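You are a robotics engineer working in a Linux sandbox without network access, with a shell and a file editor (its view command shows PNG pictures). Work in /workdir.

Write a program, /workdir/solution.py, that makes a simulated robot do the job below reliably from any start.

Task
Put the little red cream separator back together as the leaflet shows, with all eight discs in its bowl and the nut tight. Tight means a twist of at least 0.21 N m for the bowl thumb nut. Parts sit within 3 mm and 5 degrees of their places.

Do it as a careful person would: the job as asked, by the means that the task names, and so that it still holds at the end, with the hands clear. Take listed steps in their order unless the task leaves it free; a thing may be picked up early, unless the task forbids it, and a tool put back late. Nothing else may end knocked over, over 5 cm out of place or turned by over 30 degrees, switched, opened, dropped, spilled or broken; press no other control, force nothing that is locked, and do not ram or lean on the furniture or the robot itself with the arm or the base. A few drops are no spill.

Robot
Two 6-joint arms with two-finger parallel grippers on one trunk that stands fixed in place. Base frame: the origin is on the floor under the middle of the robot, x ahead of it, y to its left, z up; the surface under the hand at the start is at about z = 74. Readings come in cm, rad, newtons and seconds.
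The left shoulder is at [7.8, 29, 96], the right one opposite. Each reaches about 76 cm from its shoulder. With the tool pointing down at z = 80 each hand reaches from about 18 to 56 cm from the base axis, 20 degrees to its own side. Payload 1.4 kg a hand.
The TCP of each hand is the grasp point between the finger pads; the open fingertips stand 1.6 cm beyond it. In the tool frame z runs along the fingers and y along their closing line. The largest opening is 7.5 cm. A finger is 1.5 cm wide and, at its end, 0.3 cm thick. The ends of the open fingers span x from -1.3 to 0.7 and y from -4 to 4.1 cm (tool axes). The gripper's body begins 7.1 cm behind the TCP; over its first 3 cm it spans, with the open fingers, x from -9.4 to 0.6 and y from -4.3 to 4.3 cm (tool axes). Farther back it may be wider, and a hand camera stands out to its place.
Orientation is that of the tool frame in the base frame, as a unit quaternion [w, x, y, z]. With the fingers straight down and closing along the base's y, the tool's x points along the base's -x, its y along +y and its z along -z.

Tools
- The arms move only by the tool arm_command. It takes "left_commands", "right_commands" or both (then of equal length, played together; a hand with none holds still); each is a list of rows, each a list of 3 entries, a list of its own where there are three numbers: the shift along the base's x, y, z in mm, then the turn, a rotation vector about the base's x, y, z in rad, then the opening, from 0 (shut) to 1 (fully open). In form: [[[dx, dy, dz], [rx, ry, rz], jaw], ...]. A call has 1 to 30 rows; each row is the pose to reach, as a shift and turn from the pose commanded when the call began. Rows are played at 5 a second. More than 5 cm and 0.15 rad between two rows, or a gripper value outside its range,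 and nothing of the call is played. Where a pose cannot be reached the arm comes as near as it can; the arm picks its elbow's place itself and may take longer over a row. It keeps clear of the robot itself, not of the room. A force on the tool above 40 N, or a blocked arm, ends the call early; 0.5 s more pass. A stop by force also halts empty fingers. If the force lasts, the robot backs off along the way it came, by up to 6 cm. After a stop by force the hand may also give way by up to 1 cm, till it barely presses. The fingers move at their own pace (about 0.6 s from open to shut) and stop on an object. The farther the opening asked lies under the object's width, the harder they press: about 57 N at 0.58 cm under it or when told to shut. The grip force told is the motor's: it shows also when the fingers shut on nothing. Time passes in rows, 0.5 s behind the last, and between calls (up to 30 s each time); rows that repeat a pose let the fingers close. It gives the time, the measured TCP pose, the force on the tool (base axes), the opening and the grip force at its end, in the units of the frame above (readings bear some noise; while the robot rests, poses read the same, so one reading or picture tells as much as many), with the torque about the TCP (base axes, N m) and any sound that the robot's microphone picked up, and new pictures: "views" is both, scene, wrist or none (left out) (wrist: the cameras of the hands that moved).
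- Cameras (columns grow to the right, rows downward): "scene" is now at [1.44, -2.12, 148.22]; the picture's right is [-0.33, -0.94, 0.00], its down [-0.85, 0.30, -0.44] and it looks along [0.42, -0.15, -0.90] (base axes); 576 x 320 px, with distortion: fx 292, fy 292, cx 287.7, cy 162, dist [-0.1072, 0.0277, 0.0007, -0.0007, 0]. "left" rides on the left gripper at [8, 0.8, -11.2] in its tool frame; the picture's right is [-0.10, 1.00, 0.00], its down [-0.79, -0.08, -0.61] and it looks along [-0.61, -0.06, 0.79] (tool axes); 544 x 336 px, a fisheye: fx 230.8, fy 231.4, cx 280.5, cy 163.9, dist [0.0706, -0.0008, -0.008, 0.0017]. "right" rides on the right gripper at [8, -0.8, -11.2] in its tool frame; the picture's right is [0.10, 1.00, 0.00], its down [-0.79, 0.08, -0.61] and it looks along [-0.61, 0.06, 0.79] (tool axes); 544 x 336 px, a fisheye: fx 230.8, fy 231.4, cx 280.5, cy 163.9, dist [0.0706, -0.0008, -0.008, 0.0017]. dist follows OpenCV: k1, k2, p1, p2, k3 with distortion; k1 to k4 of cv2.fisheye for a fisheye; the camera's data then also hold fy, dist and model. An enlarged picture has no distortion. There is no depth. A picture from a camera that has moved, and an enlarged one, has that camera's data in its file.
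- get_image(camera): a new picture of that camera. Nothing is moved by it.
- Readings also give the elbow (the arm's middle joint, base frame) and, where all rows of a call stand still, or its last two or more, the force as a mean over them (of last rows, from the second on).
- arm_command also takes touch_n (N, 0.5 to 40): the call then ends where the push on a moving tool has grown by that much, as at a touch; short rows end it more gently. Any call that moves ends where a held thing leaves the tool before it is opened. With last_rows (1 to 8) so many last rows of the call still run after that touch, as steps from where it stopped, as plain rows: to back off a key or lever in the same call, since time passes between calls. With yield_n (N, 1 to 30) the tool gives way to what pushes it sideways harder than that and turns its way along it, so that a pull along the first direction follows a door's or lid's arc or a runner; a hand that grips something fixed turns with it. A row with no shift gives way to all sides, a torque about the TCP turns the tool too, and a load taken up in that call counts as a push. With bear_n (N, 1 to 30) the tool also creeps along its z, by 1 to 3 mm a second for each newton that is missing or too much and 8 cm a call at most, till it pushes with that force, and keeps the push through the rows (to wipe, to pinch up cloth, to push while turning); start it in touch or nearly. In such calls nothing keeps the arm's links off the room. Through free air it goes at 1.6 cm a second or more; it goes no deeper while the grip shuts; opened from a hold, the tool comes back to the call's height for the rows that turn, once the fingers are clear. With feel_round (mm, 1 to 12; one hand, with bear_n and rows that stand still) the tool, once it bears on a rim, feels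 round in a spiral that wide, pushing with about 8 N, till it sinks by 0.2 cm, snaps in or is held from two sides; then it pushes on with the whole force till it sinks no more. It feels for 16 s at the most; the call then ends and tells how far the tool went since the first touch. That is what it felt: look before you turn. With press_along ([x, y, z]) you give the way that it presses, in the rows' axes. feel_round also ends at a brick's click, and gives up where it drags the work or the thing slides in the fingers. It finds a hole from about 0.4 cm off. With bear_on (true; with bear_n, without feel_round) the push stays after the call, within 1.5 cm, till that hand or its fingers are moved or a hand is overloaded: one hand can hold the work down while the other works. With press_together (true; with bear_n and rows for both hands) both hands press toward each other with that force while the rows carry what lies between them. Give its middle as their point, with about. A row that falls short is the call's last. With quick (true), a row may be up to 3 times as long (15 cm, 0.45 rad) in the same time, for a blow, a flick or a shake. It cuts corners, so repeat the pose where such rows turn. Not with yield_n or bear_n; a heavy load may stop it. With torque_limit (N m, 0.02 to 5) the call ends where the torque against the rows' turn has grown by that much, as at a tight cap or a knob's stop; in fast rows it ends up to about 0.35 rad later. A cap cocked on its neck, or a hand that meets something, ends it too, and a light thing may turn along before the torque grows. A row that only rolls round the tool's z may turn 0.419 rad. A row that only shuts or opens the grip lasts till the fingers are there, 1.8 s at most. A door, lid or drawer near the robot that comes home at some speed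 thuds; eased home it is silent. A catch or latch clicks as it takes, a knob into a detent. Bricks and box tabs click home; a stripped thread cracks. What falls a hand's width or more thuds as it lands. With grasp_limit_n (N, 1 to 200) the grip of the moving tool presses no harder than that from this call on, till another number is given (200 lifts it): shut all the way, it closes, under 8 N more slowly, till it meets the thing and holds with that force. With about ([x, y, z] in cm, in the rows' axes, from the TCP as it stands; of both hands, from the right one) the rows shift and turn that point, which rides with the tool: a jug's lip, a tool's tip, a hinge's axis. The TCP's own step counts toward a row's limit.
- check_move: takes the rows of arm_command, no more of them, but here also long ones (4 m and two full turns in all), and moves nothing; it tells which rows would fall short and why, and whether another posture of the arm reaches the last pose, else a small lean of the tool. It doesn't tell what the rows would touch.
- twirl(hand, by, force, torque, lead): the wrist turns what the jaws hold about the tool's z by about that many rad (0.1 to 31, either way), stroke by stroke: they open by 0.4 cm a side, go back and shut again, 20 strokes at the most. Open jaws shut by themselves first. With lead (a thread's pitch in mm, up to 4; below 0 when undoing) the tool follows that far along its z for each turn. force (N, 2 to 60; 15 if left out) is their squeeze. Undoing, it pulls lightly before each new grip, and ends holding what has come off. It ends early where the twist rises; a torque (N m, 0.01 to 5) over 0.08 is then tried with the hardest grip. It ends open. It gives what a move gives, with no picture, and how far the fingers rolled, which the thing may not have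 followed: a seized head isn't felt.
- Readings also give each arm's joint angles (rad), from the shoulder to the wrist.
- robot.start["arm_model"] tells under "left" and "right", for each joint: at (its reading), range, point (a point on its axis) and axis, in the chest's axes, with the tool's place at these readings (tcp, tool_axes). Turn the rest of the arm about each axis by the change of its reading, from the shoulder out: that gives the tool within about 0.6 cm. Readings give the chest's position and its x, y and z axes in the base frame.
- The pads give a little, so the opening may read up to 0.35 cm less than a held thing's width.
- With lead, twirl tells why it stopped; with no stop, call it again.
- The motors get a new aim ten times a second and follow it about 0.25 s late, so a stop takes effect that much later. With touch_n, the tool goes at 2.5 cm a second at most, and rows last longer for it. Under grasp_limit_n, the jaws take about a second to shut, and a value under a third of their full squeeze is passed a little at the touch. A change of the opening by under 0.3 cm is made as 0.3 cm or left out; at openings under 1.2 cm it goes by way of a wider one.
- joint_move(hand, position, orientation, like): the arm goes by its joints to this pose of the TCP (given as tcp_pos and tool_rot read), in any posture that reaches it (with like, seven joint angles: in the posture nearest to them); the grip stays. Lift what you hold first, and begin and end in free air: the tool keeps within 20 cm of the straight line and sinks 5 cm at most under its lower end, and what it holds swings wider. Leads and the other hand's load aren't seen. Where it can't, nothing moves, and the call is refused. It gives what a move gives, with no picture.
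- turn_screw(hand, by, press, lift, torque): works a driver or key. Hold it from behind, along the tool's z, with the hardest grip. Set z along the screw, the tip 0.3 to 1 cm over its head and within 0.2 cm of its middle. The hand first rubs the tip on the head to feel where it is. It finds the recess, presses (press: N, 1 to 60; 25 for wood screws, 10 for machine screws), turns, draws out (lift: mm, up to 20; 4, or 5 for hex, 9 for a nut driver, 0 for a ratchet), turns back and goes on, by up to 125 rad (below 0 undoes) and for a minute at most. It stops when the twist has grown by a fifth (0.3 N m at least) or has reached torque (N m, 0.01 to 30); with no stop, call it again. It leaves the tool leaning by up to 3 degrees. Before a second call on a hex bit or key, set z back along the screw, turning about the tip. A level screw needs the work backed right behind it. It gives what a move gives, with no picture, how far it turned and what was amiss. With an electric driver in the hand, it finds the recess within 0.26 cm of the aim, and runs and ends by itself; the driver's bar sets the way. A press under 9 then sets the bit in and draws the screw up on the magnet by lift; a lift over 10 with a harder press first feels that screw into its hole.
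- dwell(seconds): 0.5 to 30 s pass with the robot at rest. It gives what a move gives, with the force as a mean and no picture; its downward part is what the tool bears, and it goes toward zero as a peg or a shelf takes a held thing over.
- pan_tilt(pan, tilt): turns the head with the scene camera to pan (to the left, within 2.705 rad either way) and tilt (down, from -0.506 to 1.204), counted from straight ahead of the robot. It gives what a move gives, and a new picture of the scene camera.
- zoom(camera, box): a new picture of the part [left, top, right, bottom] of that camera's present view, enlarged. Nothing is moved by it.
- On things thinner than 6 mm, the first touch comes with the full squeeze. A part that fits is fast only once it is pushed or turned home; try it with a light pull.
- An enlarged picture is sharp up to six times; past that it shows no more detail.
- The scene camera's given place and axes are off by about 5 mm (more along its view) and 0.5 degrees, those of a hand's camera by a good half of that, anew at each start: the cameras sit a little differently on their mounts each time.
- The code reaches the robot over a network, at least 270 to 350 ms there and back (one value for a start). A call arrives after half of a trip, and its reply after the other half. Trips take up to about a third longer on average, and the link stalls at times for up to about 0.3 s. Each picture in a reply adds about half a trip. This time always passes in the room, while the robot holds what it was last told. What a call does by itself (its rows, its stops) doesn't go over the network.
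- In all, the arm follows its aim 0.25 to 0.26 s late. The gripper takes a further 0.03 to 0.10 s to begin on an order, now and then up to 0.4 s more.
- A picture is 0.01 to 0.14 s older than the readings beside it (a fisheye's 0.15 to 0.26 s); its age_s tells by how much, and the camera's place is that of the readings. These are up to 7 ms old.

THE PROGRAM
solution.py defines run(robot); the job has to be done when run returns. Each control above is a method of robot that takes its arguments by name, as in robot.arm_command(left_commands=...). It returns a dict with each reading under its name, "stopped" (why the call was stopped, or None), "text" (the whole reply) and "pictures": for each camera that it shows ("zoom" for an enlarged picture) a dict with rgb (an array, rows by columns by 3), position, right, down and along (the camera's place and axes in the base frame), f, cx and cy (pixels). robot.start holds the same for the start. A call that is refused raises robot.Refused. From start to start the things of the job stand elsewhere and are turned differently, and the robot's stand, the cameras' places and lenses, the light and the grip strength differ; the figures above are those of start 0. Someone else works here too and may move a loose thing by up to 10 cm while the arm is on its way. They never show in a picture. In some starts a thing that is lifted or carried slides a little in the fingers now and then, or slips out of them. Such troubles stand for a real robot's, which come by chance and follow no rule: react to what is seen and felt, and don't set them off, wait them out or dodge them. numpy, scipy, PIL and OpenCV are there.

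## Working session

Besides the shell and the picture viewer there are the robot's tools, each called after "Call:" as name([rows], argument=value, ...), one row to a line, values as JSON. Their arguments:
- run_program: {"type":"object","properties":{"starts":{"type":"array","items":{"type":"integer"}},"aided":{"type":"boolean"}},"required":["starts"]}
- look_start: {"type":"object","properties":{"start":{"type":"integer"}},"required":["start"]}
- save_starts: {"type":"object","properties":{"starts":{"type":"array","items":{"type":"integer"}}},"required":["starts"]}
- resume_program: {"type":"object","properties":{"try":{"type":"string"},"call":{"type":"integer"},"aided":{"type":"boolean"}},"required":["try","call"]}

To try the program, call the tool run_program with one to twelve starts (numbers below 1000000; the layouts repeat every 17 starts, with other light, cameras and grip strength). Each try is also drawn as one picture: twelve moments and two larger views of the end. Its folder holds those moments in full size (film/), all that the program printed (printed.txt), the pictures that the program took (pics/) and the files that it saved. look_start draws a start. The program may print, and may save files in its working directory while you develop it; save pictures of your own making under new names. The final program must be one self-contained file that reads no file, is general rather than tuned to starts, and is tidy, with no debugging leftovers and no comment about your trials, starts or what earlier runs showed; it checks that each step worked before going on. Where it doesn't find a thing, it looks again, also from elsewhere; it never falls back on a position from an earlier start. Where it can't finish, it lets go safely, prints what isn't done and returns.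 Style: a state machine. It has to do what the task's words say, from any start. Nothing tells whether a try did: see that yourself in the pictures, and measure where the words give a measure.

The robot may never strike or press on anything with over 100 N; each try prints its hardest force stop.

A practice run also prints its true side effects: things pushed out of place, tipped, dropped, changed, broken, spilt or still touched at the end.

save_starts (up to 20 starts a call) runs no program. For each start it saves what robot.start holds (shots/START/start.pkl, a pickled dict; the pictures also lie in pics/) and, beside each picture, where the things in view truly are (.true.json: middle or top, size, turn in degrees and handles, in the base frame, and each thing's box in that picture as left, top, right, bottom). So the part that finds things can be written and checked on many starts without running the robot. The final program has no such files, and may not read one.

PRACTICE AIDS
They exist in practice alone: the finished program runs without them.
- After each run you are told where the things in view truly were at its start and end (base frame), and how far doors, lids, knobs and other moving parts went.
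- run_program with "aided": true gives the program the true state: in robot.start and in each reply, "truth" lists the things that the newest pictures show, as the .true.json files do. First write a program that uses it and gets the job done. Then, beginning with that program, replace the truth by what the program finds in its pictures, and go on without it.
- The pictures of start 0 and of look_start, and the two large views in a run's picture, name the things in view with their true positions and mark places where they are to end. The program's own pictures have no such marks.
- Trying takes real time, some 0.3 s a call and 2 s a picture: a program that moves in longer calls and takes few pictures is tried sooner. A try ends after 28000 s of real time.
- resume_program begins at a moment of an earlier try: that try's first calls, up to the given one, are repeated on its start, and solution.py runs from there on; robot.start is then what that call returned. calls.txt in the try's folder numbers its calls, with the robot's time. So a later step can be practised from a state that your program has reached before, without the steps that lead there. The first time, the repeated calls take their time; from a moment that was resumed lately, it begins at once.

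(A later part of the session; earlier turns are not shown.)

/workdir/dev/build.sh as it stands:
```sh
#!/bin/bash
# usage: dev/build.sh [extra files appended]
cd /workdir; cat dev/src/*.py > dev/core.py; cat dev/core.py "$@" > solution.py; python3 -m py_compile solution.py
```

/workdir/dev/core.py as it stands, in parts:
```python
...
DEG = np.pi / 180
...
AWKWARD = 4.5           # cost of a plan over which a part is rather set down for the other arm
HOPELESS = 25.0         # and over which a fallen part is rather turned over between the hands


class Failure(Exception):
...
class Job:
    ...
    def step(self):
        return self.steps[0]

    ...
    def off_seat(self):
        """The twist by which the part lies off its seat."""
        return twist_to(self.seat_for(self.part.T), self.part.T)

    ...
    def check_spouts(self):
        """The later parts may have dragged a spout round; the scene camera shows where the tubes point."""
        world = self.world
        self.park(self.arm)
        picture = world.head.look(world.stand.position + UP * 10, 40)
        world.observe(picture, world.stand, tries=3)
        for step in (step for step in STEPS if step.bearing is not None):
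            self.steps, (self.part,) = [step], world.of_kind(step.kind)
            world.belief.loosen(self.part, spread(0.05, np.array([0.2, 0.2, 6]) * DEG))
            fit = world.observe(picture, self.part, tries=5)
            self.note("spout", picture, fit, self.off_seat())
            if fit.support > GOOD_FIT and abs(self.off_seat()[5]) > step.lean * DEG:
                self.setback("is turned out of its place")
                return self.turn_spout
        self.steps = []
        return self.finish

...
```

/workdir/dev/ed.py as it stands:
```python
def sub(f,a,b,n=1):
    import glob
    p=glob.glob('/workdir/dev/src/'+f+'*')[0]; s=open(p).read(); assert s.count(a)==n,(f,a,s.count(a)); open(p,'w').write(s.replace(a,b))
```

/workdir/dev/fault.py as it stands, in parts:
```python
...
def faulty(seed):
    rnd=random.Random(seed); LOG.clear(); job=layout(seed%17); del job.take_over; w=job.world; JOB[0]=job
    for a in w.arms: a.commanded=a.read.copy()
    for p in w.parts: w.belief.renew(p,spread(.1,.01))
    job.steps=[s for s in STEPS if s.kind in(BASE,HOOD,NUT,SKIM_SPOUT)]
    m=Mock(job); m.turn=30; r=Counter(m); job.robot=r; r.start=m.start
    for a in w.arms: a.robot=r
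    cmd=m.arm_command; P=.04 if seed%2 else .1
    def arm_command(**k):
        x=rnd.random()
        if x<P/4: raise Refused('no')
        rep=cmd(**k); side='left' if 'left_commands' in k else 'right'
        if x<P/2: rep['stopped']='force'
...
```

```bash
cd /workdir; python3 - <<'E'
exec(open('/workdir/dev/ed.py').read())
sub('g','''HOPELESS = 25.0         # and over which a fallen part is rather turned over between the hands
''','''HOPELESS = 25.0         # and over which a fallen part is rather turned over between the hands
ASKEW = 3.5 * DEG       # a spout that ends farther than this from its bearing is turned back
''')
sub('g','abs(self.off_seat()[5]) > step.lean * DEG:','abs(self.off_seat()[5]) > ASKEW:')
E
cp -r dev/src dev/src_v14; sed -i 's/in(BASE,HOOD,NUT,SKIM_SPOUT)\]/in(BASE,HOOD,NUT,SKIM_SPOUT,CREAM_SPOUT,CHAMBER,TANK,PLUG)]/; s/n<400/n<600/' dev/fault.py
dev/build.sh dev/dbg.py; cd dev; export OMP_NUM_THREADS=1; time timeout 240 python3 fault.py 0 2 3 5 7 9 2>&1 | cut -c1-900
```

```text
0 fail 129 ['back_off', 'brace', 'inspect', 'look_around', 'reach_nut', 'recover', 'screw', 'tighten', 'unscrew']
2 fail 114 ['back_off', 'brace', 'put_back', 'reach_nut', 'recover', 'screw', 'tighten', 'unscrew']
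3 fail 144 ['back_off', 'brace', 'reach_nut', 'recover', 'screw', 'tighten', 'unscrew']
5 fail 145 ['back_off', 'brace', 'reach_nut', 'recover', 'screw', 'tighten', 'unscrew']
Stopped: the thumb nut jams on the thread.  Not done: thumb nut, skim milk spout, cream spout, float chamber, tank, plug
Stopped: the thumb nut jams on the thread.  Not done: thumb nut, skim milk spout, cream spout, float chamber, tank, plug
Stopped: the thumb nut keeps slipping out of the fingers.  Not done: thumb nut, skim milk spout, cream spout, float chamber, tank, plug
Stopped: the thumb nut can't be reached.  Not done: thumb nut, skim milk spout, cream spout, float chamber, tank, plug
Stopped: the thumb nut can't be reached.  Not done: thumb nut, skim milk spout, cream spout, float chamber, tank, plug
Stopped: the thumb nut can't be reached.  Not done: thumb nut, skim milk spout, cream spout, float chamber, tank, plug
7 fail 157 ['back_off', 'brace', 'put_back', 'reach_nut', 'recover', 'screw', 'tighten', 'unscrew']
9 fail 145 ['back_off', 'brace', 'inspect', 'look_around', 'look_elsewhere', 'reach_nut', 'recover', 'screw', 'tighten', 'unscrew']
real	0m51.963s
user	1m36.177s
sys	0m1.064s
```

```bash
cd /workdir/dev; export OMP_NUM_THREADS=1; sed 's/in(BASE,HOOD,NUT,SKIM_SPOUT,/in(SKIM_SPOUT,/' fault.py > fault2.py; time timeout 200 python3 fault2.py 0 2 3 5 7 9 2>&1 | cut -c1-900; timeout 200 python3 mock.py 0 2 2>&1 | tail -6 | cut -c1-300; cd ..; python3 dev/tidy.py; wc solution.py; python3 -c "import solution; print('ok')"
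```

```text
0 ok 69 ['back_off', 'check_spouts', 'finish', 'recover', 'turn_spout']
2 ok 71 ['back_off', 'check_spouts', 'finish', 'recover', 'turn_spout']
3 ok 64 ['check_spouts', 'finish', 'turn_spout']
5 ok 71 ['check_spouts', 'finish', 'look_around', 'look_elsewhere', 'recover', 'turn_spout']
7 ok 80 ['back_off', 'check_spouts', 'finish', 'inspect', 'look_around', 'look_elsewhere', 'turn_spout']
9 ok 79 ['back_off', 'check_spouts', 'finish', 'look_around', 'look_elsewhere', 'turn_spout']
0 ok clock 976 calls 409 pics 86 cpu 16 [185 381s] brace left 85.00 [193 398s] stroke right 19 10.00 [385 903s] setback is turned out of its place [394 930s] setback is turned out of its place [401 951s] setback is turned out of its place
2 ok clock 1032 calls 427 pics 87 cpu 17 == thumb nut left cost 2.4 RELAY tilt 20 [203 433s] brace left 85.00 [211 453s] stroke right 19 10.00 [404 964s] setback is turned out of its place [413 991s] setback is turned out of its place [420 1012s] setback is turned out of its place
unused in outline {'eye'}
unused in hides {'eye'}
attrs only stored set() | lines 2739
  2739  15707 133169 solution.py
ok
real	0m14.595s
user	0m27.303s
sys	0m0.383s
```

```bash
cd /workdir; grep -n -i "spout\|spin\|def match\|head" dev/mock.py | cut -c1-220; grep -n "#" solution.py | cut -c1-170 | sed -n 1,140p
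```

```text
37:def match(picture,bodies,screens,pivot,covariance,tries=3):
42:def head_look(s,point,width):
45:Head.look=head_look
46:_check=Job.check_spouts
47:def check_spouts(job):
50:        for k,a in ((SKIM_SPOUT,-6),(CREAM_SPOUT,14)): p=job.world.of_kind(k)[0]; p.T=p.T@spin(a*DEG)
52:Job.check_spouts=check_spouts
22:# ---------------------------------------------------------------- rigid motions
131:# ---------------------------------------------------------------- shapes
340:# ---------------------------------------------------------------- pictures
437:# ---------------------------------------------------------------- fitting outlines
441:    twist: np.ndarray     # lays the bodies on what the picture shows
442:    info: np.ndarray      # information that the picture gives about the twist
443:    support: float        # share of the visible outline that lies on edges
444:    count: int            # visible outline points
591:# ---------------------------------------------------------------- what is known, and how well
635:# ---------------------------------------------------------------- the parts
637:MAT = 74.9      # height of the mat that the parts lie on
686:    rest: float = 0.0       # height over the mat at which its holder bears it
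689:    most_lean: float = 180  # at which it is looked for; a part with two like faces never leans over 90 degrees
745:# ---------------------------------------------------------------- the leaflet
749:    height: float           # of the contact on the part
750:    depth: float            # of the fingertips under the contact
751:    width: float            # of what the fingers close on
752:    opening: float          # while they come and go
754:    wall: float = 0.0       # radius of the wall that is pinched; 0 for a grip across the middle
755:    tilt: float = 12.0      # how far the tool best leans (degrees)
756:    press: float = 0.0      # how far the soft arm is told to press the fingertips on the table
773:GIVING_GRIPS = {        # for a hand that holds a fallen part out to the other
779:NUDGE = Grip(0.0, 0.55, 6.2, 7.1, 50)       # round the ring's seat
780:PINCH = Grip(0.17, 0.45, 0.38, 1.6, 20, wall=2.75)      # for the ring when it leans on something
786:    on: Kind                # the part that guides it
787:    height: float           # of its seat over that part's foot
788:    mouth: float            # height over the seat at which it lands if it is out of line
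789:    drop: float = 0.0       # height over the seat at which the fingers let go of it, to slide the rest of the way
790:    push: float = 0.5       # if they don't: how far the soft arm is told to press on
791:    bearing: float = None   # direction of a spout's tube, from the stand's front
792:    play: float = 0.25      # how far it may seem to be over or under its seat
793:    lean: float = 4.0       # how many degrees it may seem to lean or be turned there
794:    under: float = 0.25     # what seems to lie deeper than this under the seat is the part beneath
795:    short: float = 0.0      # how far short of the seat it is aimed, as the soft arm gives way outward when it presses
796:    slack: float = 0.0      # how far it may be aimed toward the stand's axis, so that the joints' play doesn't add up
797:    aside: float = np.inf   # what ends farther than this beside the seat's axis has missed its guide
815:TUBE = np.array([9.8, 0, 1.39])     # where the fingers close round a spout's tube to turn it
816:TUBE_OPENING = 1.95                 # and how far, to leave it loose between them
817:THREAD = 0.9        # how far the nut runs down from the top of the thread
818:TIGHT = 0.33        # N m; well over what is asked, as the reading is rough
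819:FRICTION = 0.12     # N m; what the joints add to the reading of the twist
822:# ---------------------------------------------------------------- the gripper, in the tool frame
824:# The fingers' y counts outward from the pad.
863:# ---------------------------------------------------------------- the arms
866:LEAST_BEND = 0.17       # of the elbow
869:FAST, BRISK, SLOW = 4.0, 1.5, 0.5       # cm per row
1235:# ---------------------------------------------------------------- the things on the table
1237:GOOD_FIT = 0.42     # share of an outline that has to lie on edges
1238:CHANCE_FIT = 0.2    # and the share that does so by chance
1249:        self.sure = not kind.tumbles        # whether it is known which way up it lies
1254:        if self.kind is BASE and self.lean > 45 * DEG:      # its tube mirrors the mat
1256:        return 0.36 if self.kind is FLOAT else GOOD_FIT     # the float's inner edges are red on red
1279:        self.doubts = []        # places where a part seemed to lie and could not be taken
1280:        self.bracing = {}       # an arm that holds something still for the other, with its tool pose and opening
1389:    # ------------------------------------------------------------ finding parts
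1446:            heights = (0, 1.2) if kind.holder else (-0.4,)      # caught on a holder; partly off the mat
1531:# ---------------------------------------------------------------- choosing grips and ways
1534:TILTS = np.arange(0, 61, 5) * DEG               # of the fingers against a part's axis
1535:RIGHTING_TILTS = np.arange(-50, 61, 5) * DEG    # the same for a part that leans far
1536:GIVING_TILTS = np.arange(100, 261, 10) * DEG    # and for one that is held out to the other hand
1537:CRUISE = MAT + 12.5         # nothing loose stands this tall
1538:DECK = (16.5, 86.5)         # front and top of the plate that bears the arms
1539:DETOUR = 6.0                # cost of setting a part down on its way, for the other arm
1540:STAND_OFF = 6.0             # from which the hands come together to pass a part
1548:    hold: np.ndarray        # the tool in the part's frame
1549:    contact: np.ndarray     # where the pads touch the part, in the tool frame
1550:    target: np.ndarray      # the part where it is put; None if it is handed over
1551:    to_seat: bool = True    # or only to a place on the mat, for the other arm
1658:        costs += np.where(askew < 0.6, 30 * askew ** 2, np.inf)     # the fingers have to close between its bars
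1692:            costs[:, -side * np.sin(HEADINGS) > 0.9] = np.inf       # the tube is there
1772:        costs += 1.5 * np.cos(3 * HEADINGS + 2 * attempt)       # from another side each time
1874:# ---------------------------------------------------------------- the job
1876:MOST_SETBACKS = 24      # for each step
1877:AWKWARD = 4.5           # cost of a plan over which a part is rather set down for the other arm
1878:HOPELESS = 25.0         # and over which a fallen part is rather turned over between the hands
1879:ASKEW = 3.5 * DEG       # a spout that ends farther than this from its bearing is turned back
1905:        self.load = None            # the held part, in the tool frame
1907:        self.lost_at = None         # where a lost part was last known to be
1908:        self.stroke = None          # tool poses round the nut
1909:        self.turned = None          # how far the nut has been turned since it was put on
1927:        if self.part.kind is RING and 1 < self.arm.width < 5.4:     # it is squashed between the fingers
2050:    # ------------------------------------------------------------ moves
2134:    # ------------------------------------------------------------ measurements
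2149:        slide, swivel = (0.2, 1) if self.step.bearing is None else (0.1, 2.7)   # a spout pivots about its pinched wall
2194:            level = 0.03 if part.kind in (DISC, DIVIDER) else 0.12      # the tube guides these closely
2225:    # ------------------------------------------------------------ states: finding the parts
2305:    # ------------------------------------------------------------ states: taking a part to its seat
2481:            if centred and part.kind is NUT and self.off_seat()[2] < -0.5:      # upside down, it slides over the thread
2508:    # ------------------------------------------------------------ states: tightening the nut
2619:    # ------------------------------------------------------------ states: the spouts' last check
2660:    # ------------------------------------------------------------ states: troubles and the end
```

```bash
cd /workdir; diff dev/core.py solution.py | grep '^[<>]' | grep -v "self.note(" | head -20; grep -n -i "truth\|open(\|pickle\|note(\|LOG\|imwrite" solution.py; sed -n 1,21p solution.py; cp solution.py dev/solution_tidy_v14.py; md5sum solution.py
```

```text
<     def note(self, *what): pass
< 
"""Puts the little cream separator together as its leaflet shows.

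All parts are solids of revolution.  Their outlines are fitted to the edges in the pictures: the
scene camera maps the table, and the hand cameras calibrate the arms, measure each part before it
is gripped, while it is held and after it is seated.  Lengths are in cm, poses are 4 x 4 matrices
in the base frame.
"""
import contextlib
import itertools
from dataclasses import dataclass, replace

import cv2
import numpy as np
from scipy.spatial import ConvexHull
from scipy.spatial.transform import Rotation

DEG = np.pi / 180
TURN = 2 * np.pi
UP = np.array([0.0, 0.0, 1.0])


f3ac5a059c67f574de044e929403bd51  solution.py
```

Call:
run_program(starts=[119,120,121,122,123,124,125,126,127,128,129,130], aided=false)

```text
start 119: the program ran to its end; ended at 1148 s after 464 calls; force stops 0; side effects: none; picture: runs/040_start119/film.png
truly, at the start (base frame, cm): separator stand middle [41.0, -10.0, 79.4], turned -90.0 degrees; bowl base middle [49.5, 3.0, 80.0], turned -90.0 degrees; bowl ring middle [50.0, 11.5, 76.1], turned -90.0 degrees; cone disc middle [27.0, 3.5, 76.7], turned -90.0 degrees; cone disc middle [27.0, 11.5, 76.7], turned -90.0 degrees; cone disc middle [27.0, 19.5, 76.7], turned -90.0 degrees; cone disc middle [27.0, 27.5, 76.7], turned -90.0 degrees; cone disc middle [34.5, 3.5, 76.7], turned -90.0 degrees; cone disc middle [34.5, 11.5, 76.7], turned -90.0 degrees; cone disc middle [34.5, 19.5, 76.7], turned -90.0 degrees; cone disc middle [34.5, 27.5, 76.7], turned -90.0 degrees; dividing disc middle [42.2, 11.5, 77.2], turned -90.0 degrees; bowl hood middle [48.5, 29.8, 77.9], turned -52.0 degrees; skim milk spout middle [28.5, -28.0, 77.5], turned -90.0 degrees; cream spout middle [40.5, -28.0, 77.0], turned -90.0 degrees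; float chamber middle [25.1, -46.7, 77.0], turned -132.0 degrees
truly, at the end (base frame, cm): separator stand middle [41.1, -10.0, 79.4], turned -90.0 degrees; bowl base middle [41.0, -10.0, 86.2], turned -110.0 degrees; bowl ring middle [41.0, -10.1, 83.9], turned -55.0 degrees; cone disc middle [41.0, -10.1, 85.2], turned -128.0 degrees; cone disc middle [41.0, -10.0, 86.0], turned -140.0 degrees; cone disc middle [41.0, -10.0, 86.7], turned -142.0 degrees; cone disc middle [41.0, -10.0, 84.8], turned -126.0 degrees; cone disc middle [41.0, -10.0, 85.6], turned -133.0 degrees; cone disc middle [41.0, -10.0, 86.3], turned -143.0 degrees; cone disc middle [41.0, -10.0, 87.1], turned -139.0 degrees; dividing disc middle [41.0, -10.0, 88.4], turned -128.0 degrees; bowl hood middle [41.1, -10.1, 87.1], turned -100.0 degrees; skim milk spout middle [39.5, -7.4, 85.8], turned 121.0 degrees; cream spout middle [39.6, -12.6, 89.8], turned -120.0 degrees; float chamber middle [41.1, -10.0, 93.3], turned -44.0 degrees; float middle [41.0, -10.0, 93.3], turned 85.0 degrees

start 120: the program ran to its end; ended at 1608 s after 659 calls; force stops 0; side effects: none; picture: runs/040_start120/film.png
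truly, at the start (base frame, cm): separator stand middle [49.7, -0.8, 79.4], turned -89.0 degrees; bowl base middle [57.9, 12.4, 80.0], turned -89.0 degrees; bowl ring middle [58.3, 20.9, 76.1], turned -89.0 degrees; cone disc middle [35.4, 12.5, 76.7], turned -89.0 degrees; cone disc middle [35.3, 20.5, 76.7], turned -89.0 degrees; cone disc middle [35.1, 28.5, 76.7], turned -89.0 degrees; cone disc middle [35.0, 36.5, 76.7], turned -89.0 degrees; cone disc middle [42.9, 12.6, 76.7], turned -89.0 degrees; cone disc middle [42.8, 20.6, 76.7], turned -89.0 degrees; cone disc middle [42.6, 28.6, 76.7], turned -89.0 degrees; cone disc middle [42.5, 36.6, 76.7], turned -89.0 degrees; dividing disc middle [50.5, 20.7, 77.2], turned -89.0 degrees; bowl hood middle [58.5, 33.4, 77.9], turned -79.0 degrees; skim milk spout middle [37.5, -19.1, 77.5], turned -89.0 degrees; cream spout middle [49.5, -18.8, 77.0], turned -89.0 degrees; float chamber middle [34.0, -43.7, 77.0], turned 33.0 degrees
truly, at the end (base frame, cm): separator stand middle [49.7, -0.7, 79.4], turned -89.0 degrees; bowl base middle [49.8, -0.8, 86.2], turned 151.0 degrees; bowl ring middle [49.7, -0.8, 83.9], turned -146.0 degrees; cone disc middle [49.8, -0.8, 85.2], turned 169.0 degrees; cone disc middle [49.8, -0.8, 86.0], turned 161.0 degrees; cone disc middle [49.8, -0.8, 86.7], turned 140.0 degrees; cone disc middle [49.7, -0.8, 87.5], turned 104.0 degrees; cone disc middle [49.8, -0.8, 84.8], turned 150.0 degrees; cone disc middle [49.8, -0.8, 85.6], turned 139.0 degrees; cone disc middle [49.8, -0.8, 86.3], turned 143.0 degrees; cone disc middle [49.8, -0.8, 87.1], turned 128.0 degrees; dividing disc middle [49.8, -0.8, 88.4], turned 148.0 degrees; bowl hood middle [49.8, -0.8, 87.1], turned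 -116.0 degrees; skim milk spout middle [48.2, 1.9, 85.8], turned 122.0 degrees; cream spout middle [48.3, -3.3, 89.8], turned -120.0 degrees; float chamber middle [49.8, -0.7, 93.3], turned 101.0 degrees

start 121: the program ran to its end; ended at 1263 s after 496 calls; force stops 0; side effects: none; picture: runs/040_start121/film.png
truly, at the start (base frame, cm): separator stand middle [44.9, -10.5, 79.4], turned -90.0 degrees; bowl base middle [53.5, 2.5, 80.0], turned -90.0 degrees; bowl ring middle [54.0, 11.0, 76.1], turned -90.0 degrees; cone disc middle [31.0, 3.1, 76.7], turned -90.0 degrees; cone disc middle [31.0, 11.1, 76.7], turned -90.0 degrees; cone disc middle [31.1, 19.1, 76.7], turned -90.0 degrees; cone disc middle [31.1, 27.1, 76.7], turned -90.0 degrees; cone disc middle [38.5, 3.0, 76.7], turned -90.0 degrees; cone disc middle [38.5, 11.0, 76.7], turned -90.0 degrees; cone disc middle [38.6, 19.0, 76.7], turned -90.0 degrees; cone disc middle [38.6, 27.0, 76.7], turned -90.0 degrees; dividing disc middle [46.2, 11.0, 77.2], turned -90.0 degrees; bowl hood middle [60.1, 21.4, 77.7], turned -163.0 degrees; skim milk spout middle [32.3, -28.5, 77.5], turned -90.0 degrees; cream spout middle [44.3, -28.6, 77.0], turned -90.0 degrees; float chamber middle [30.0, -49.8, 77.0], turned -36.0 degrees
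truly, at the end (base frame, cm): separator stand middle [45.0, -10.6, 79.4], turned -90.0 degrees; bowl base middle [45.1, -10.6, 86.2], turned -119.0 degrees; bowl ring middle [45.0, -10.6, 83.9], turned -53.0 degrees; cone disc middle [45.1, -10.6, 85.2], turned -104.0 degrees; cone disc middle [45.1, -10.6, 86.0], turned -122.0 degrees; cone disc middle [45.1, -10.6, 86.7], turned -132.0 degrees; cone disc middle [45.1, -10.6, 84.8], turned -119.0 degrees; cone disc middle [45.1, -10.6, 85.6], turned -121.0 degrees; cone disc middle [45.1, -10.6, 86.3], turned -136.0 degrees; cone disc middle [45.1, -10.6, 87.1], turned -133.0 degrees; dividing disc middle [45.1, -10.6, 88.4], turned -130.0 degrees; bowl hood middle [45.1, -10.6, 87.1], turned 149.0 degrees; skim milk spout middle [43.4, -7.9, 85.8], turned 121.0 degrees; cream spout middle [43.4, -13.1, 89.8], turned -121.0 degrees; float chamber middle [45.0, -10.4, 93.3], turned 25.0 degrees; milk tank middle [44.9, -10.4, 99.1], turned -33.0 degrees

start 122: the program ran to its end; ended at 1126 s after 446 calls; force stops 0; side effects: none; picture: runs/040_start122/film.png
truly, at the start (base frame, cm): separator stand middle [40.0, -17.5, 79.4], turned -89.0 degrees; bowl base middle [48.3, -4.4, 80.0], turned -89.0 degrees; bowl ring middle [48.7, 4.1, 76.1], turned -89.0 degrees; cone disc middle [25.8, -4.2, 76.7], turned -89.0 degrees; cone disc middle [25.7, 3.8, 76.7], turned -89.0 degrees; cone disc middle [25.6, 11.8, 76.7], turned -89.0 degrees; cone disc middle [25.5, 19.8, 76.7], turned -89.0 degrees; cone disc middle [33.3, -4.1, 76.7], turned -89.0 degrees; cone disc middle [33.2, 3.9, 76.7], turned -89.0 degrees; cone disc middle [33.1, 11.9, 76.7], turned -89.0 degrees;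 cone disc middle [33.0, 19.9, 76.7], turned -89.0 degrees; dividing disc middle [40.9, 4.0, 77.2], turned -89.0 degrees; bowl hood middle [54.4, 20.7, 77.8], turned -180.0 degrees; skim milk spout middle [27.7, -35.7, 77.5], turned -89.0 degrees; cream spout middle [39.7, -35.5, 77.0], turned -89.0 degrees; float chamber middle [27.5, -56.8, 77.0], turned -104.0 degrees
truly, at the end (base frame, cm): separator stand middle [40.0, -17.5, 79.4], turned -89.0 degrees; bowl base middle [40.1, -17.6, 86.2], turned -106.0 degrees; bowl ring middle [40.0, -17.6, 83.9], turned -158.0 degrees; cone disc middle [40.1, -17.6, 85.2], turned -140.0 degrees; cone disc middle [40.1, -17.6, 86.0], turned -149.0 degrees; cone disc middle [40.1, -17.6, 86.7], turned -144.0 degrees; cone disc middle [40.1, -17.6, 87.5], turned -144.0 degrees; cone disc middle [40.1, -17.6, 84.8], turned -120.0 degrees; cone disc middle [40.1, -17.6, 85.6], turned -127.0 degrees; cone disc middle [40.1, -17.6, 86.3], turned -150.0 degrees; cone disc middle [40.1, -17.6, 87.1], turned -144.0 degrees; dividing disc middle [40.1, -17.6, 88.4], turned -119.0 degrees; bowl hood middle [40.1, -17.6, 87.1], turned 127.0 degrees; skim milk spout middle [38.4, -14.9, 85.8], turned 121.0 degrees; cream spout middle [38.6, -20.1, 89.8], turned -119.0 degrees; float chamber middle [40.0, -17.4, 93.3], turned -33.0 degrees

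start 123: the program ran to its end; ended at 1498 s after 575 calls; force stops 0; side effects: none; picture: runs/040_start123/film.png
truly, at the start (base frame, cm): separator stand middle [46.0, -10.0, 79.4], turned -90.0 degrees; bowl base middle [54.5, 3.0, 80.0], turned -90.0 degrees; bowl ring middle [55.0, 11.5, 76.1], turned -90.0 degrees; cone disc middle [32.0, 3.5, 76.7], turned -90.0 degrees; cone disc middle [32.0, 11.5, 76.7], turned -90.0 degrees; cone disc middle [32.0, 19.5, 76.7], turned -90.0 degrees; cone disc middle [32.0, 27.5, 76.7], turned -90.0 degrees; cone disc middle [39.5, 3.5, 76.7], turned -90.0 degrees; cone disc middle [39.5, 11.5, 76.7], turned -90.0 degrees; cone disc middle [39.5, 19.5, 76.7], turned -90.0 degrees; cone disc middle [39.5, 27.5, 76.7], turned -90.0 degrees; dividing disc middle [47.2, 11.5, 77.2], turned -90.0 degrees; bowl hood middle [50.8, 30.3, 77.9], turned -15.0 degrees; skim milk spout middle [33.5, -28.1, 77.5], turned -90.0 degrees; cream spout middle [45.5, -28.1, 77.0], turned -90.0 degrees; float chamber middle [31.8, -47.6, 77.0], turned -5.0 degrees
truly, at the end (base frame, cm): separator stand middle [46.1, -10.1, 79.4], turned -90.0 degrees; bowl base middle [46.2, -10.1, 86.2], turned -113.0 degrees; bowl ring middle [46.1, -10.1, 83.9], turned -83.0 degrees; cone disc middle [46.2, -10.2, 85.2], turned -113.0 degrees; cone disc middle [46.2, -10.2, 86.0], turned -136.0 degrees; cone disc middle [46.2, -10.2, 86.7], turned -135.0 degrees; cone disc middle [46.2, -10.2, 84.8], turned -137.0 degrees; cone disc middle [46.2, -10.2, 85.6], turned -123.0 degrees; cone disc middle [46.2, -10.2, 86.3], turned -142.0 degrees; cone disc middle [46.2, -10.2, 87.1], turned -137.0 degrees; dividing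 disc middle [46.2, -10.2, 88.4], turned -126.0 degrees; bowl hood middle [46.2, -10.2, 87.1], turned -57.0 degrees; skim milk spout middle [44.5, -7.4, 85.8], turned 121.0 degrees; cream spout middle [44.5, -12.6, 89.8], turned -121.0 degrees; float chamber middle [46.1, -9.9, 93.3], turned 43.0 degrees; float middle [46.0, -9.7, 93.3], turned -71.0 degrees

start 124: the program ran to its end; ended at 1301 s after 522 calls; force stops 0; side effects: none; picture: runs/040_start124/film.png
truly, at the start (base frame, cm): separator stand middle [44.8, -10.3, 79.4], turned -90.0 degrees; bowl base middle [45.5, 3.0, 79.8], turned -168.0 degrees; bowl ring middle [53.6, 11.3, 76.1], turned -90.0 degrees; cone disc middle [30.7, 3.1, 76.7], turned -90.0 degrees; cone disc middle [30.6, 11.1, 76.7], turned -90.0 degrees; cone disc middle [30.6, 19.1, 76.7], turned -90.0 degrees; cone disc middle [30.5, 27.1, 76.7], turned -90.0 degrees; cone disc middle [38.2, 3.1, 76.7], turned -90.0 degrees; cone disc middle [38.1, 11.1, 76.7], turned -90.0 degrees; cone disc middle [38.1, 19.1, 76.7], turned -90.0 degrees; cone disc middle [38.0, 27.1, 76.7], turned -90.0 degrees; dividing disc middle [45.8, 11.2, 77.2], turned -90.0 degrees; bowl hood middle [53.8, 23.1, 77.9], turned -77.0 degrees; skim milk spout middle [32.4, -28.4, 77.5], turned -90.0 degrees; cream spout middle [44.4, -28.4, 77.0], turned -90.0 degrees; float chamber middle [29.9, -53.4, 77.0], turned -113.0 degrees
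truly, at the end (base frame, cm): separator stand middle [44.8, -10.3, 79.4], turned -90.0 degrees; bowl base middle [44.8, -10.4, 86.2], turned 140.0 degrees; bowl ring middle [44.7, -10.4, 83.9], turned -60.0 degrees; cone disc middle [44.8, -10.4, 85.2], turned -153.0 degrees; cone disc middle [44.8, -10.4, 86.0], turned -169.0 degrees; cone disc middle [44.7, -10.4, 86.7], turned -164.0 degrees; cone disc middle [44.7, -10.4, 84.8], turned -140.0 degrees; cone disc middle [44.8, -10.4, 85.6], turned -144.0 degrees; cone disc middle [44.8, -10.4, 86.3], turned -171.0 degrees; cone disc middle [44.8, -10.4, 87.1], turned -173.0 degrees; dividing disc middle [44.8, -10.4, 88.4], turned -147.0 degrees; bowl hood middle [44.8, -10.4, 87.1], turned -124.0 degrees; skim milk spout middle [43.3, -7.7, 85.8], turned 121.0 degrees; cream spout middle [43.3, -13.0, 89.8], turned -120.0 degrees; float chamber middle [44.8, -10.3, 93.3], turned -43.0 degrees; float middle [44.9, -10.5, 93.3], turned -105.0 degrees

start 125: the program ran to its end; ended at 1187 s after 478 calls; force stops 0; side effects: none; picture: runs/040_start125/film.png
truly, at the start (base frame, cm): separator stand middle [46.0, -20.0, 79.4], turned -90.0 degrees; bowl base middle [50.6, -7.4, 79.8], turned 144.0 degrees; bowl ring middle [55.0, 1.5, 76.1], turned -90.0 degrees; cone disc middle [32.0, -6.5, 76.7], turned -90.0 degrees; cone disc middle [32.0, 1.5, 76.7], turned -90.0 degrees; cone disc middle [32.0, 9.5, 76.7], turned -90.0 degrees; cone disc middle [32.0, 17.5, 76.7], turned -90.0 degrees; cone disc middle [39.5, -6.5, 76.7], turned -90.0 degrees; cone disc middle [39.5, 1.5, 76.7], turned -90.0 degrees; cone disc middle [39.5, 9.5, 76.7], turned -90.0 degrees; cone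 disc middle [39.5, 17.5, 76.7], turned -90.0 degrees; dividing disc middle [47.2, 1.5, 77.2], turned -90.0 degrees; bowl hood middle [49.9, 10.5, 77.9], turned -113.0 degrees; skim milk spout middle [33.5, -38.0, 77.5], turned -90.0 degrees; cream spout middle [45.5, -38.0, 77.0], turned -90.0 degrees; float chamber middle [32.3, -63.4, 77.0], turned -116.0 degrees
truly, at the end (base frame, cm): separator stand middle [46.0, -20.0, 79.4], turned -90.0 degrees; bowl base middle [46.0, -20.0, 86.2], turned 117.0 degrees; bowl ring middle [46.0, -20.0, 83.9], turned -169.0 degrees; bowl hood middle [46.1, -20.1, 87.1], turned -146.0 degrees; skim milk spout middle [44.6, -17.3, 85.8], turned 119.0 degrees; cream spout middle [44.5, -22.5, 89.8], turned -121.0 degrees; float chamber middle [46.1, -19.8, 93.3], turned -56.0 degrees; milk tank middle [46.1, -19.7, 99.1], turned 128.0 degrees; tank stopper middle [46.1, -19.6, 100.8], turned -68.0 degrees; bowl thumb nut middle [46.0, -20.0, 90.7], turned -158.0 degrees

start 126: the program ran to its end; ended at 1236 s after 497 calls; force stops 0; side effects: none; picture: runs/040_start126/film.png
truly, at the start (base frame, cm): separator stand middle [46.0, -20.0, 79.4], turned -90.0 degrees; bowl base middle [57.4, -7.0, 79.8], turned -94.0 degrees; bowl ring middle [55.0, 1.5, 76.1], turned -90.0 degrees; cone disc middle [32.0, -6.5, 76.7], turned -90.0 degrees; cone disc middle [32.0, 1.5, 76.7], turned -90.0 degrees; cone disc middle [32.0, 9.5, 76.7], turned -90.0 degrees; cone disc middle [32.0, 17.5, 76.7], turned -90.0 degrees; cone disc middle [39.5, -6.5, 76.7], turned -90.0 degrees; cone disc middle [39.5, 1.5, 76.7], turned -90.0 degrees; cone disc middle [39.5, 9.5, 76.7], turned -90.0 degrees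; cone disc middle [39.5, 17.5, 76.7], turned -90.0 degrees; dividing disc middle [47.2, 1.5, 77.2], turned -90.0 degrees; bowl hood middle [56.5, 12.2, 77.9], turned 117.0 degrees; skim milk spout middle [33.5, -38.1, 77.5], turned -90.0 degrees; cream spout middle [45.5, -38.1, 77.0], turned -90.0 degrees; float chamber middle [32.0, -65.7, 77.0], turned 152.0 degrees
truly, at the end (base frame, cm): separator stand middle [46.0, -20.0, 79.4], turned -90.0 degrees; bowl base middle [46.1, -20.1, 86.2], turned -108.0 degrees; bowl ring middle [46.0, -20.1, 83.9], turned -157.0 degrees; cone disc middle [46.1, -20.1, 85.2], turned -113.0 degrees; cone disc middle [46.1, -20.1, 86.0], turned -132.0 degrees; cone disc middle [46.1, -20.1, 86.7], turned -155.0 degrees; cone disc middle [46.0, -20.1, 87.5], turned -150.0 degrees; cone disc middle [46.1, -20.1, 84.8], turned -114.0 degrees; cone disc middle [46.1, -20.1, 85.6], turned -133.0 degrees; cone disc middle [46.1, -20.1, 86.3], turned -134.0 degrees; cone disc middle [46.1, -20.1, 87.1], turned -161.0 degrees; dividing disc middle [46.1, -20.1, 88.4], turned -125.0 degrees; bowl hood middle [46.1, -20.2, 87.1], turned 55.0 degrees; skim milk spout middle [44.6, -17.4, 85.8], turned 120.0 degrees; cream spout middle [44.5, -22.6, 89.8], turned -120.0 degrees; float chamber middle [45.9, -20.0, 93.3], turned -127.0 degrees

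start 127: the program ran to its end; ended at 1239 s after 514 calls; force stops 0; side effects: none; picture: runs/040_start127/film.png
truly, at the start (base frame, cm): separator stand middle [40.3, -14.6, 79.4], turned -88.0 degrees; bowl base middle [42.8, -0.6, 79.8], turned 91.0 degrees; bowl ring middle [48.7, 7.1, 76.1], turned -88.0 degrees; cone disc middle [25.9, -1.6, 76.7], turned -88.0 degrees; cone disc middle [25.7, 6.4, 76.7], turned -88.0 degrees; cone disc middle [25.4, 14.4, 76.7], turned -88.0 degrees; cone disc middle [25.2, 22.4, 76.7], turned -88.0 degrees; cone disc middle [33.4, -1.3, 76.7], turned -88.0 degrees; cone disc middle [33.2, 6.6, 76.7], turned -88.0 degrees; cone disc middle [32.9, 14.6, 76.7], turned -88.0 degrees; cone disc middle [32.7, 22.6, 76.7], turned -88.0 degrees; dividing disc middle [40.9, 6.9, 77.2], turned -88.0 degrees; bowl hood middle [51.3, 16.2, 77.9], turned 178.0 degrees; skim milk spout middle [28.4, -33.1, 77.5], turned -88.0 degrees; cream spout middle [40.4, -32.7, 77.0], turned -88.0 degrees; float chamber middle [29.1, -56.7, 77.0], turned 81.0 degrees
truly, at the end (base frame, cm): separator stand middle [40.4, -14.7, 79.4], turned -88.0 degrees; bowl base middle [40.4, -14.7, 86.2], turned 55.0 degrees; bowl ring middle [40.3, -14.8, 83.9], turned -165.0 degrees; cone disc middle [40.4, -14.8, 85.2], turned -142.0 degrees; cone disc middle [40.4, -14.8, 86.0], turned -147.0 degrees; cone disc middle [40.4, -14.8, 86.7], turned -140.0 degrees; cone disc middle [40.4, -14.8, 87.5], turned -151.0 degrees; cone disc middle [40.4, -14.8, 84.8], turned -132.0 degrees; cone disc middle [40.4, -14.8, 85.6], turned -148.0 degrees; cone disc middle [40.4, -14.8, 86.3], turned -148.0 degrees; cone disc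 middle [40.4, -14.8, 87.1], turned -147.0 degrees; dividing disc middle [40.4, -14.8, 88.4], turned -137.0 degrees; bowl hood middle [40.4, -14.8, 87.1], turned 138.0 degrees; skim milk spout middle [38.7, -12.1, 85.8], turned 123.0 degrees; cream spout middle [38.9, -17.3, 89.8], turned -119.0 degrees; float chamber middle [40.4, -14.6, 93.3], turned 152.0 degrees

start 128: the program ran to its end; ended at 1166 s after 458 calls; force stops 0; side effects: none; picture: runs/040_start128/film.png
truly, at the start (base frame, cm): separator stand middle [41.0, -20.0, 79.4], turned -90.0 degrees; bowl base middle [49.5, -7.0, 80.0], turned -90.0 degrees; bowl ring middle [50.0, 1.5, 76.1], turned -90.0 degrees; cone disc middle [27.0, -6.5, 76.7], turned -90.0 degrees; cone disc middle [27.0, 1.5, 76.7], turned -90.0 degrees; cone disc middle [27.0, 9.5, 76.7], turned -90.0 degrees; cone disc middle [27.0, 17.5, 76.7], turned -90.0 degrees; cone disc middle [34.5, -6.5, 76.7], turned -90.0 degrees; cone disc middle [34.5, 1.5, 76.7], turned -90.0 degrees; cone disc middle [34.5, 9.5, 76.7], turned -90.0 degrees; cone disc middle [34.5, 17.5, 76.7], turned -90.0 degrees; dividing disc middle [42.2, 1.5, 77.2], turned -90.0 degrees; bowl hood middle [49.8, 15.4, 77.9], turned 11.0 degrees; skim milk spout middle [28.5, -38.1, 77.5], turned -90.0 degrees; cream spout middle [40.5, -38.1, 77.0], turned -90.0 degrees; float chamber middle [28.1, -66.4, 76.8], turned -1.0 degrees
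truly, at the end (base frame, cm): separator stand middle [41.1, -20.1, 79.4], turned -90.0 degrees; bowl base middle [41.1, -20.1, 86.2], turned -116.0 degrees; bowl ring middle [41.1, -20.1, 83.9], turned -172.0 degrees; bowl hood middle [41.1, -20.2, 87.1], turned -25.0 degrees; skim milk spout middle [39.6, -17.4, 85.8], turned 120.0 degrees; cream spout middle [39.5, -22.6, 89.8], turned -120.0 degrees; float chamber middle [41.0, -19.9, 93.3], turned 72.0 degrees; milk tank middle [41.0, -19.9, 99.1], turned 47.0 degrees; tank stopper middle [40.7, -19.9, 100.8], turned -52.0 degrees; bowl thumb nut middle [41.1, -20.1, 90.7], turned 128.0 degrees

start 129: the program ran to its end; ended at 1304 s after 545 calls; force stops 0; side effects: none; picture: runs/040_start129/film.png
truly, at the start (base frame, cm): separator stand middle [41.0, -15.0, 79.4], turned -90.0 degrees; bowl base middle [49.5, -2.0, 80.0], turned -90.0 degrees; bowl ring middle [50.0, 6.5, 76.1], turned -90.0 degrees; cone disc middle [27.0, -1.5, 76.7], turned -90.0 degrees; cone disc middle [27.0, 6.5, 76.7], turned -90.0 degrees; cone disc middle [27.0, 14.5, 76.7], turned -90.0 degrees; cone disc middle [27.0, 22.5, 76.7], turned -90.0 degrees; cone disc middle [34.5, -1.5, 76.7], turned -90.0 degrees; cone disc middle [34.5, 6.5, 76.7], turned -90.0 degrees; cone disc middle [34.5, 14.5, 76.7], turned -90.0 degrees; cone disc middle [34.5, 22.5, 76.7], turned -90.0 degrees; dividing disc middle [42.2, 6.5, 77.2], turned -90.0 degrees; bowl hood middle [47.1, 15.8, 77.9], turned -11.0 degrees; skim milk spout middle [28.5, -33.0, 77.5], turned -90.0 degrees; cream spout middle [40.5, -33.0, 77.0], turned -90.0 degrees; float chamber middle [29.6, -61.4, 76.8], turned -58.0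 degrees
truly, at the end (base frame, cm): separator stand middle [41.0, -15.0, 79.4], turned -90.0 degrees; bowl base middle [41.0, -15.1, 86.2], turned -128.0 degrees; bowl ring middle [41.0, -15.1, 83.9], turned -179.0 degrees; cone disc middle [41.0, -15.1, 85.2], turned -161.0 degrees; cone disc middle [41.0, -15.1, 86.0], turned -162.0 degrees; cone disc middle [41.1, -15.1, 84.8], turned -127.0 degrees; cone disc middle [41.0, -15.1, 85.6], turned -132.0 degrees; cone disc middle [41.0, -15.1, 86.3], turned -154.0 degrees; cone disc middle [41.1, -15.0, 87.1], turned -150.0 degrees; dividing disc middle [41.1, -15.1, 88.4], turned -125.0 degrees; bowl hood middle [41.1, -15.1, 87.1], turned -41.0 degrees; skim milk spout middle [39.5, -12.4, 85.8], turned 121.0 degrees; cream spout middle [39.5, -17.5, 89.8], turned -120.0 degrees; float chamber middle [41.0, -14.8, 93.3], turned 19.0 degrees; float middle [41.0, -14.8, 93.3], turned -61.0 degrees; milk tank middle [41.0, -14.7, 99.1], turned -35.0 degrees

start 130: the program ran to its end; ended at 1422 s after 569 calls; force stops 0; side effects: none; picture: runs/040_start130/film.png
truly, at the start (base frame, cm): separator stand middle [50.1, -0.6, 79.4], turned -90.0 degrees; bowl base middle [58.5, 12.4, 80.0], turned -90.0 degrees; bowl ring middle [59.0, 20.9, 76.1], turned -90.0 degrees; cone disc middle [36.0, 12.8, 76.7], turned -90.0 degrees; cone disc middle [36.0, 20.8, 76.7], turned -90.0 degrees; cone disc middle [35.9, 28.8, 76.7], turned -90.0 degrees; cone disc middle [35.9, 36.8, 76.7], turned -90.0 degrees; cone disc middle [43.5, 12.9, 76.7], turned -90.0 degrees; cone disc middle [43.5, 20.9, 76.7], turned -90.0 degrees; cone disc middle [43.4, 28.9, 76.7], turned -90.0 degrees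; cone disc middle [43.4, 36.9, 76.7], turned -90.0 degrees; dividing disc middle [51.2, 20.9, 77.2], turned -90.0 degrees; bowl hood middle [63.1, 34.1, 77.9], turned 81.0 degrees; skim milk spout middle [37.7, -18.7, 77.5], turned -90.0 degrees; cream spout middle [49.7, -18.7, 77.0], turned -90.0 degrees; float chamber middle [34.2, -41.1, 77.0], turned 168.0 degrees
truly, at the end (base frame, cm): separator stand middle [50.4, -0.5, 79.4], turned -90.0 degrees; bowl base middle [50.4, -0.5, 86.2], turned -132.0 degrees; bowl ring middle [50.4, -0.6, 83.9], turned -63.0 degrees; cone disc middle [50.4, -0.5, 85.2], turned -133.0 degrees; cone disc middle [50.4, -0.5, 86.0], turned -134.0 degrees; cone disc middle [50.4, -0.5, 86.7], turned -150.0 degrees; cone disc middle [50.4, -0.5, 87.5], turned -161.0 degrees; cone disc middle [50.4, -0.5, 84.8], turned -114.0 degrees; cone disc middle [50.4, -0.5, 85.6], turned -135.0 degrees; cone disc middle [50.4, -0.5, 86.3], turned -140.0 degrees; cone disc middle [50.4, -0.5, 87.1], turned -161.0 degrees; dividing disc middle [50.4, -0.5, 88.4], turned -140.0 degrees; bowl hood middle [50.5, -0.5, 87.1], turned 35.0 degrees; skim milk spout middle [48.8, 2.1, 85.8], turned 120.0 degrees; cream spout middle [48.7, -3.1, 89.8], turned -120.0 degrees; float chamber middle [50.3, -0.4, 93.3], turned -146.0 degrees
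```

```bash
cd /workdir; for d in runs/040_*; do echo "$d: $(cat $d/printed.txt | head -5)"; done; ls runs/040_start128; ls runs/040_start128/film; grep -n "PLUG\|TANK\|FLOAT\|CHAMBER" dev/src/c_parts.py
```

```text
runs/040_start119: 
runs/040_start120: 
runs/040_start121: 
runs/040_start122: 
runs/040_start123: 
runs/040_start124: 
runs/040_start125: 
runs/040_start126: 
runs/040_start127: 
runs/040_start128: 
runs/040_start129: 
runs/040_start130: 
calls.txt
film
film.png
pics
printed.txt
solution.py
00_0s.png
01_50s.png
02_88s.png
03_136s.png
04_202s.png
05_284s.png
06_356s.png
07_505s.png
08_701s.png
09_880s.png
10_1031s.png
11_1166s.png
96:CHAMBER = Kind("float chamber", solid(Lathe(
99:FLOAT = Kind("float", solid(Lathe(
102:TANK = Kind("tank", solid(Lathe(
106:PLUG = Kind("plug", solid(Lathe(
109:KINDS = [STAND, SKIM_SPOUT, CREAM_SPOUT, TANK, CHAMBER, BASE, DIVIDER, DISC, HOOD, RING, FLOAT, PLUG, NUT]
135:    CHAMBER: Grip(3.2, 0.5, 0.6, 1.8, 40, wall=4.9),
136:    FLOAT: Grip(2.0, 0.5, 1.36, 2.8, 15, tilt=20),
137:    TANK: Grip(7.4, 1.3, 0.47, 2.4, 55, wall=6.82, tilt=35),
138:    PLUG: Grip(8.95, 1.0, 2.2, 3.8, 30, tilt=35),
143:    FLOAT: Grip(0.7, 0.7, 5.52, 7.0, 15),
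144:    PLUG: Grip(5.0, 0.6, 1.0, 2.8, 30),
177:    Step(CHAMBER, CREAM_SPOUT, 3.5, 0.7, short=0.08, slack=0.1),
178:    Step(FLOAT, CHAMBER, 0.9, 1.4, short=0.08, slack=0.15),
179:    Step(TANK, CHAMBER, 3.6, 0.7, short=0.2),
180:    Step(PLUG, TANK, 1.1, 2.3),
```

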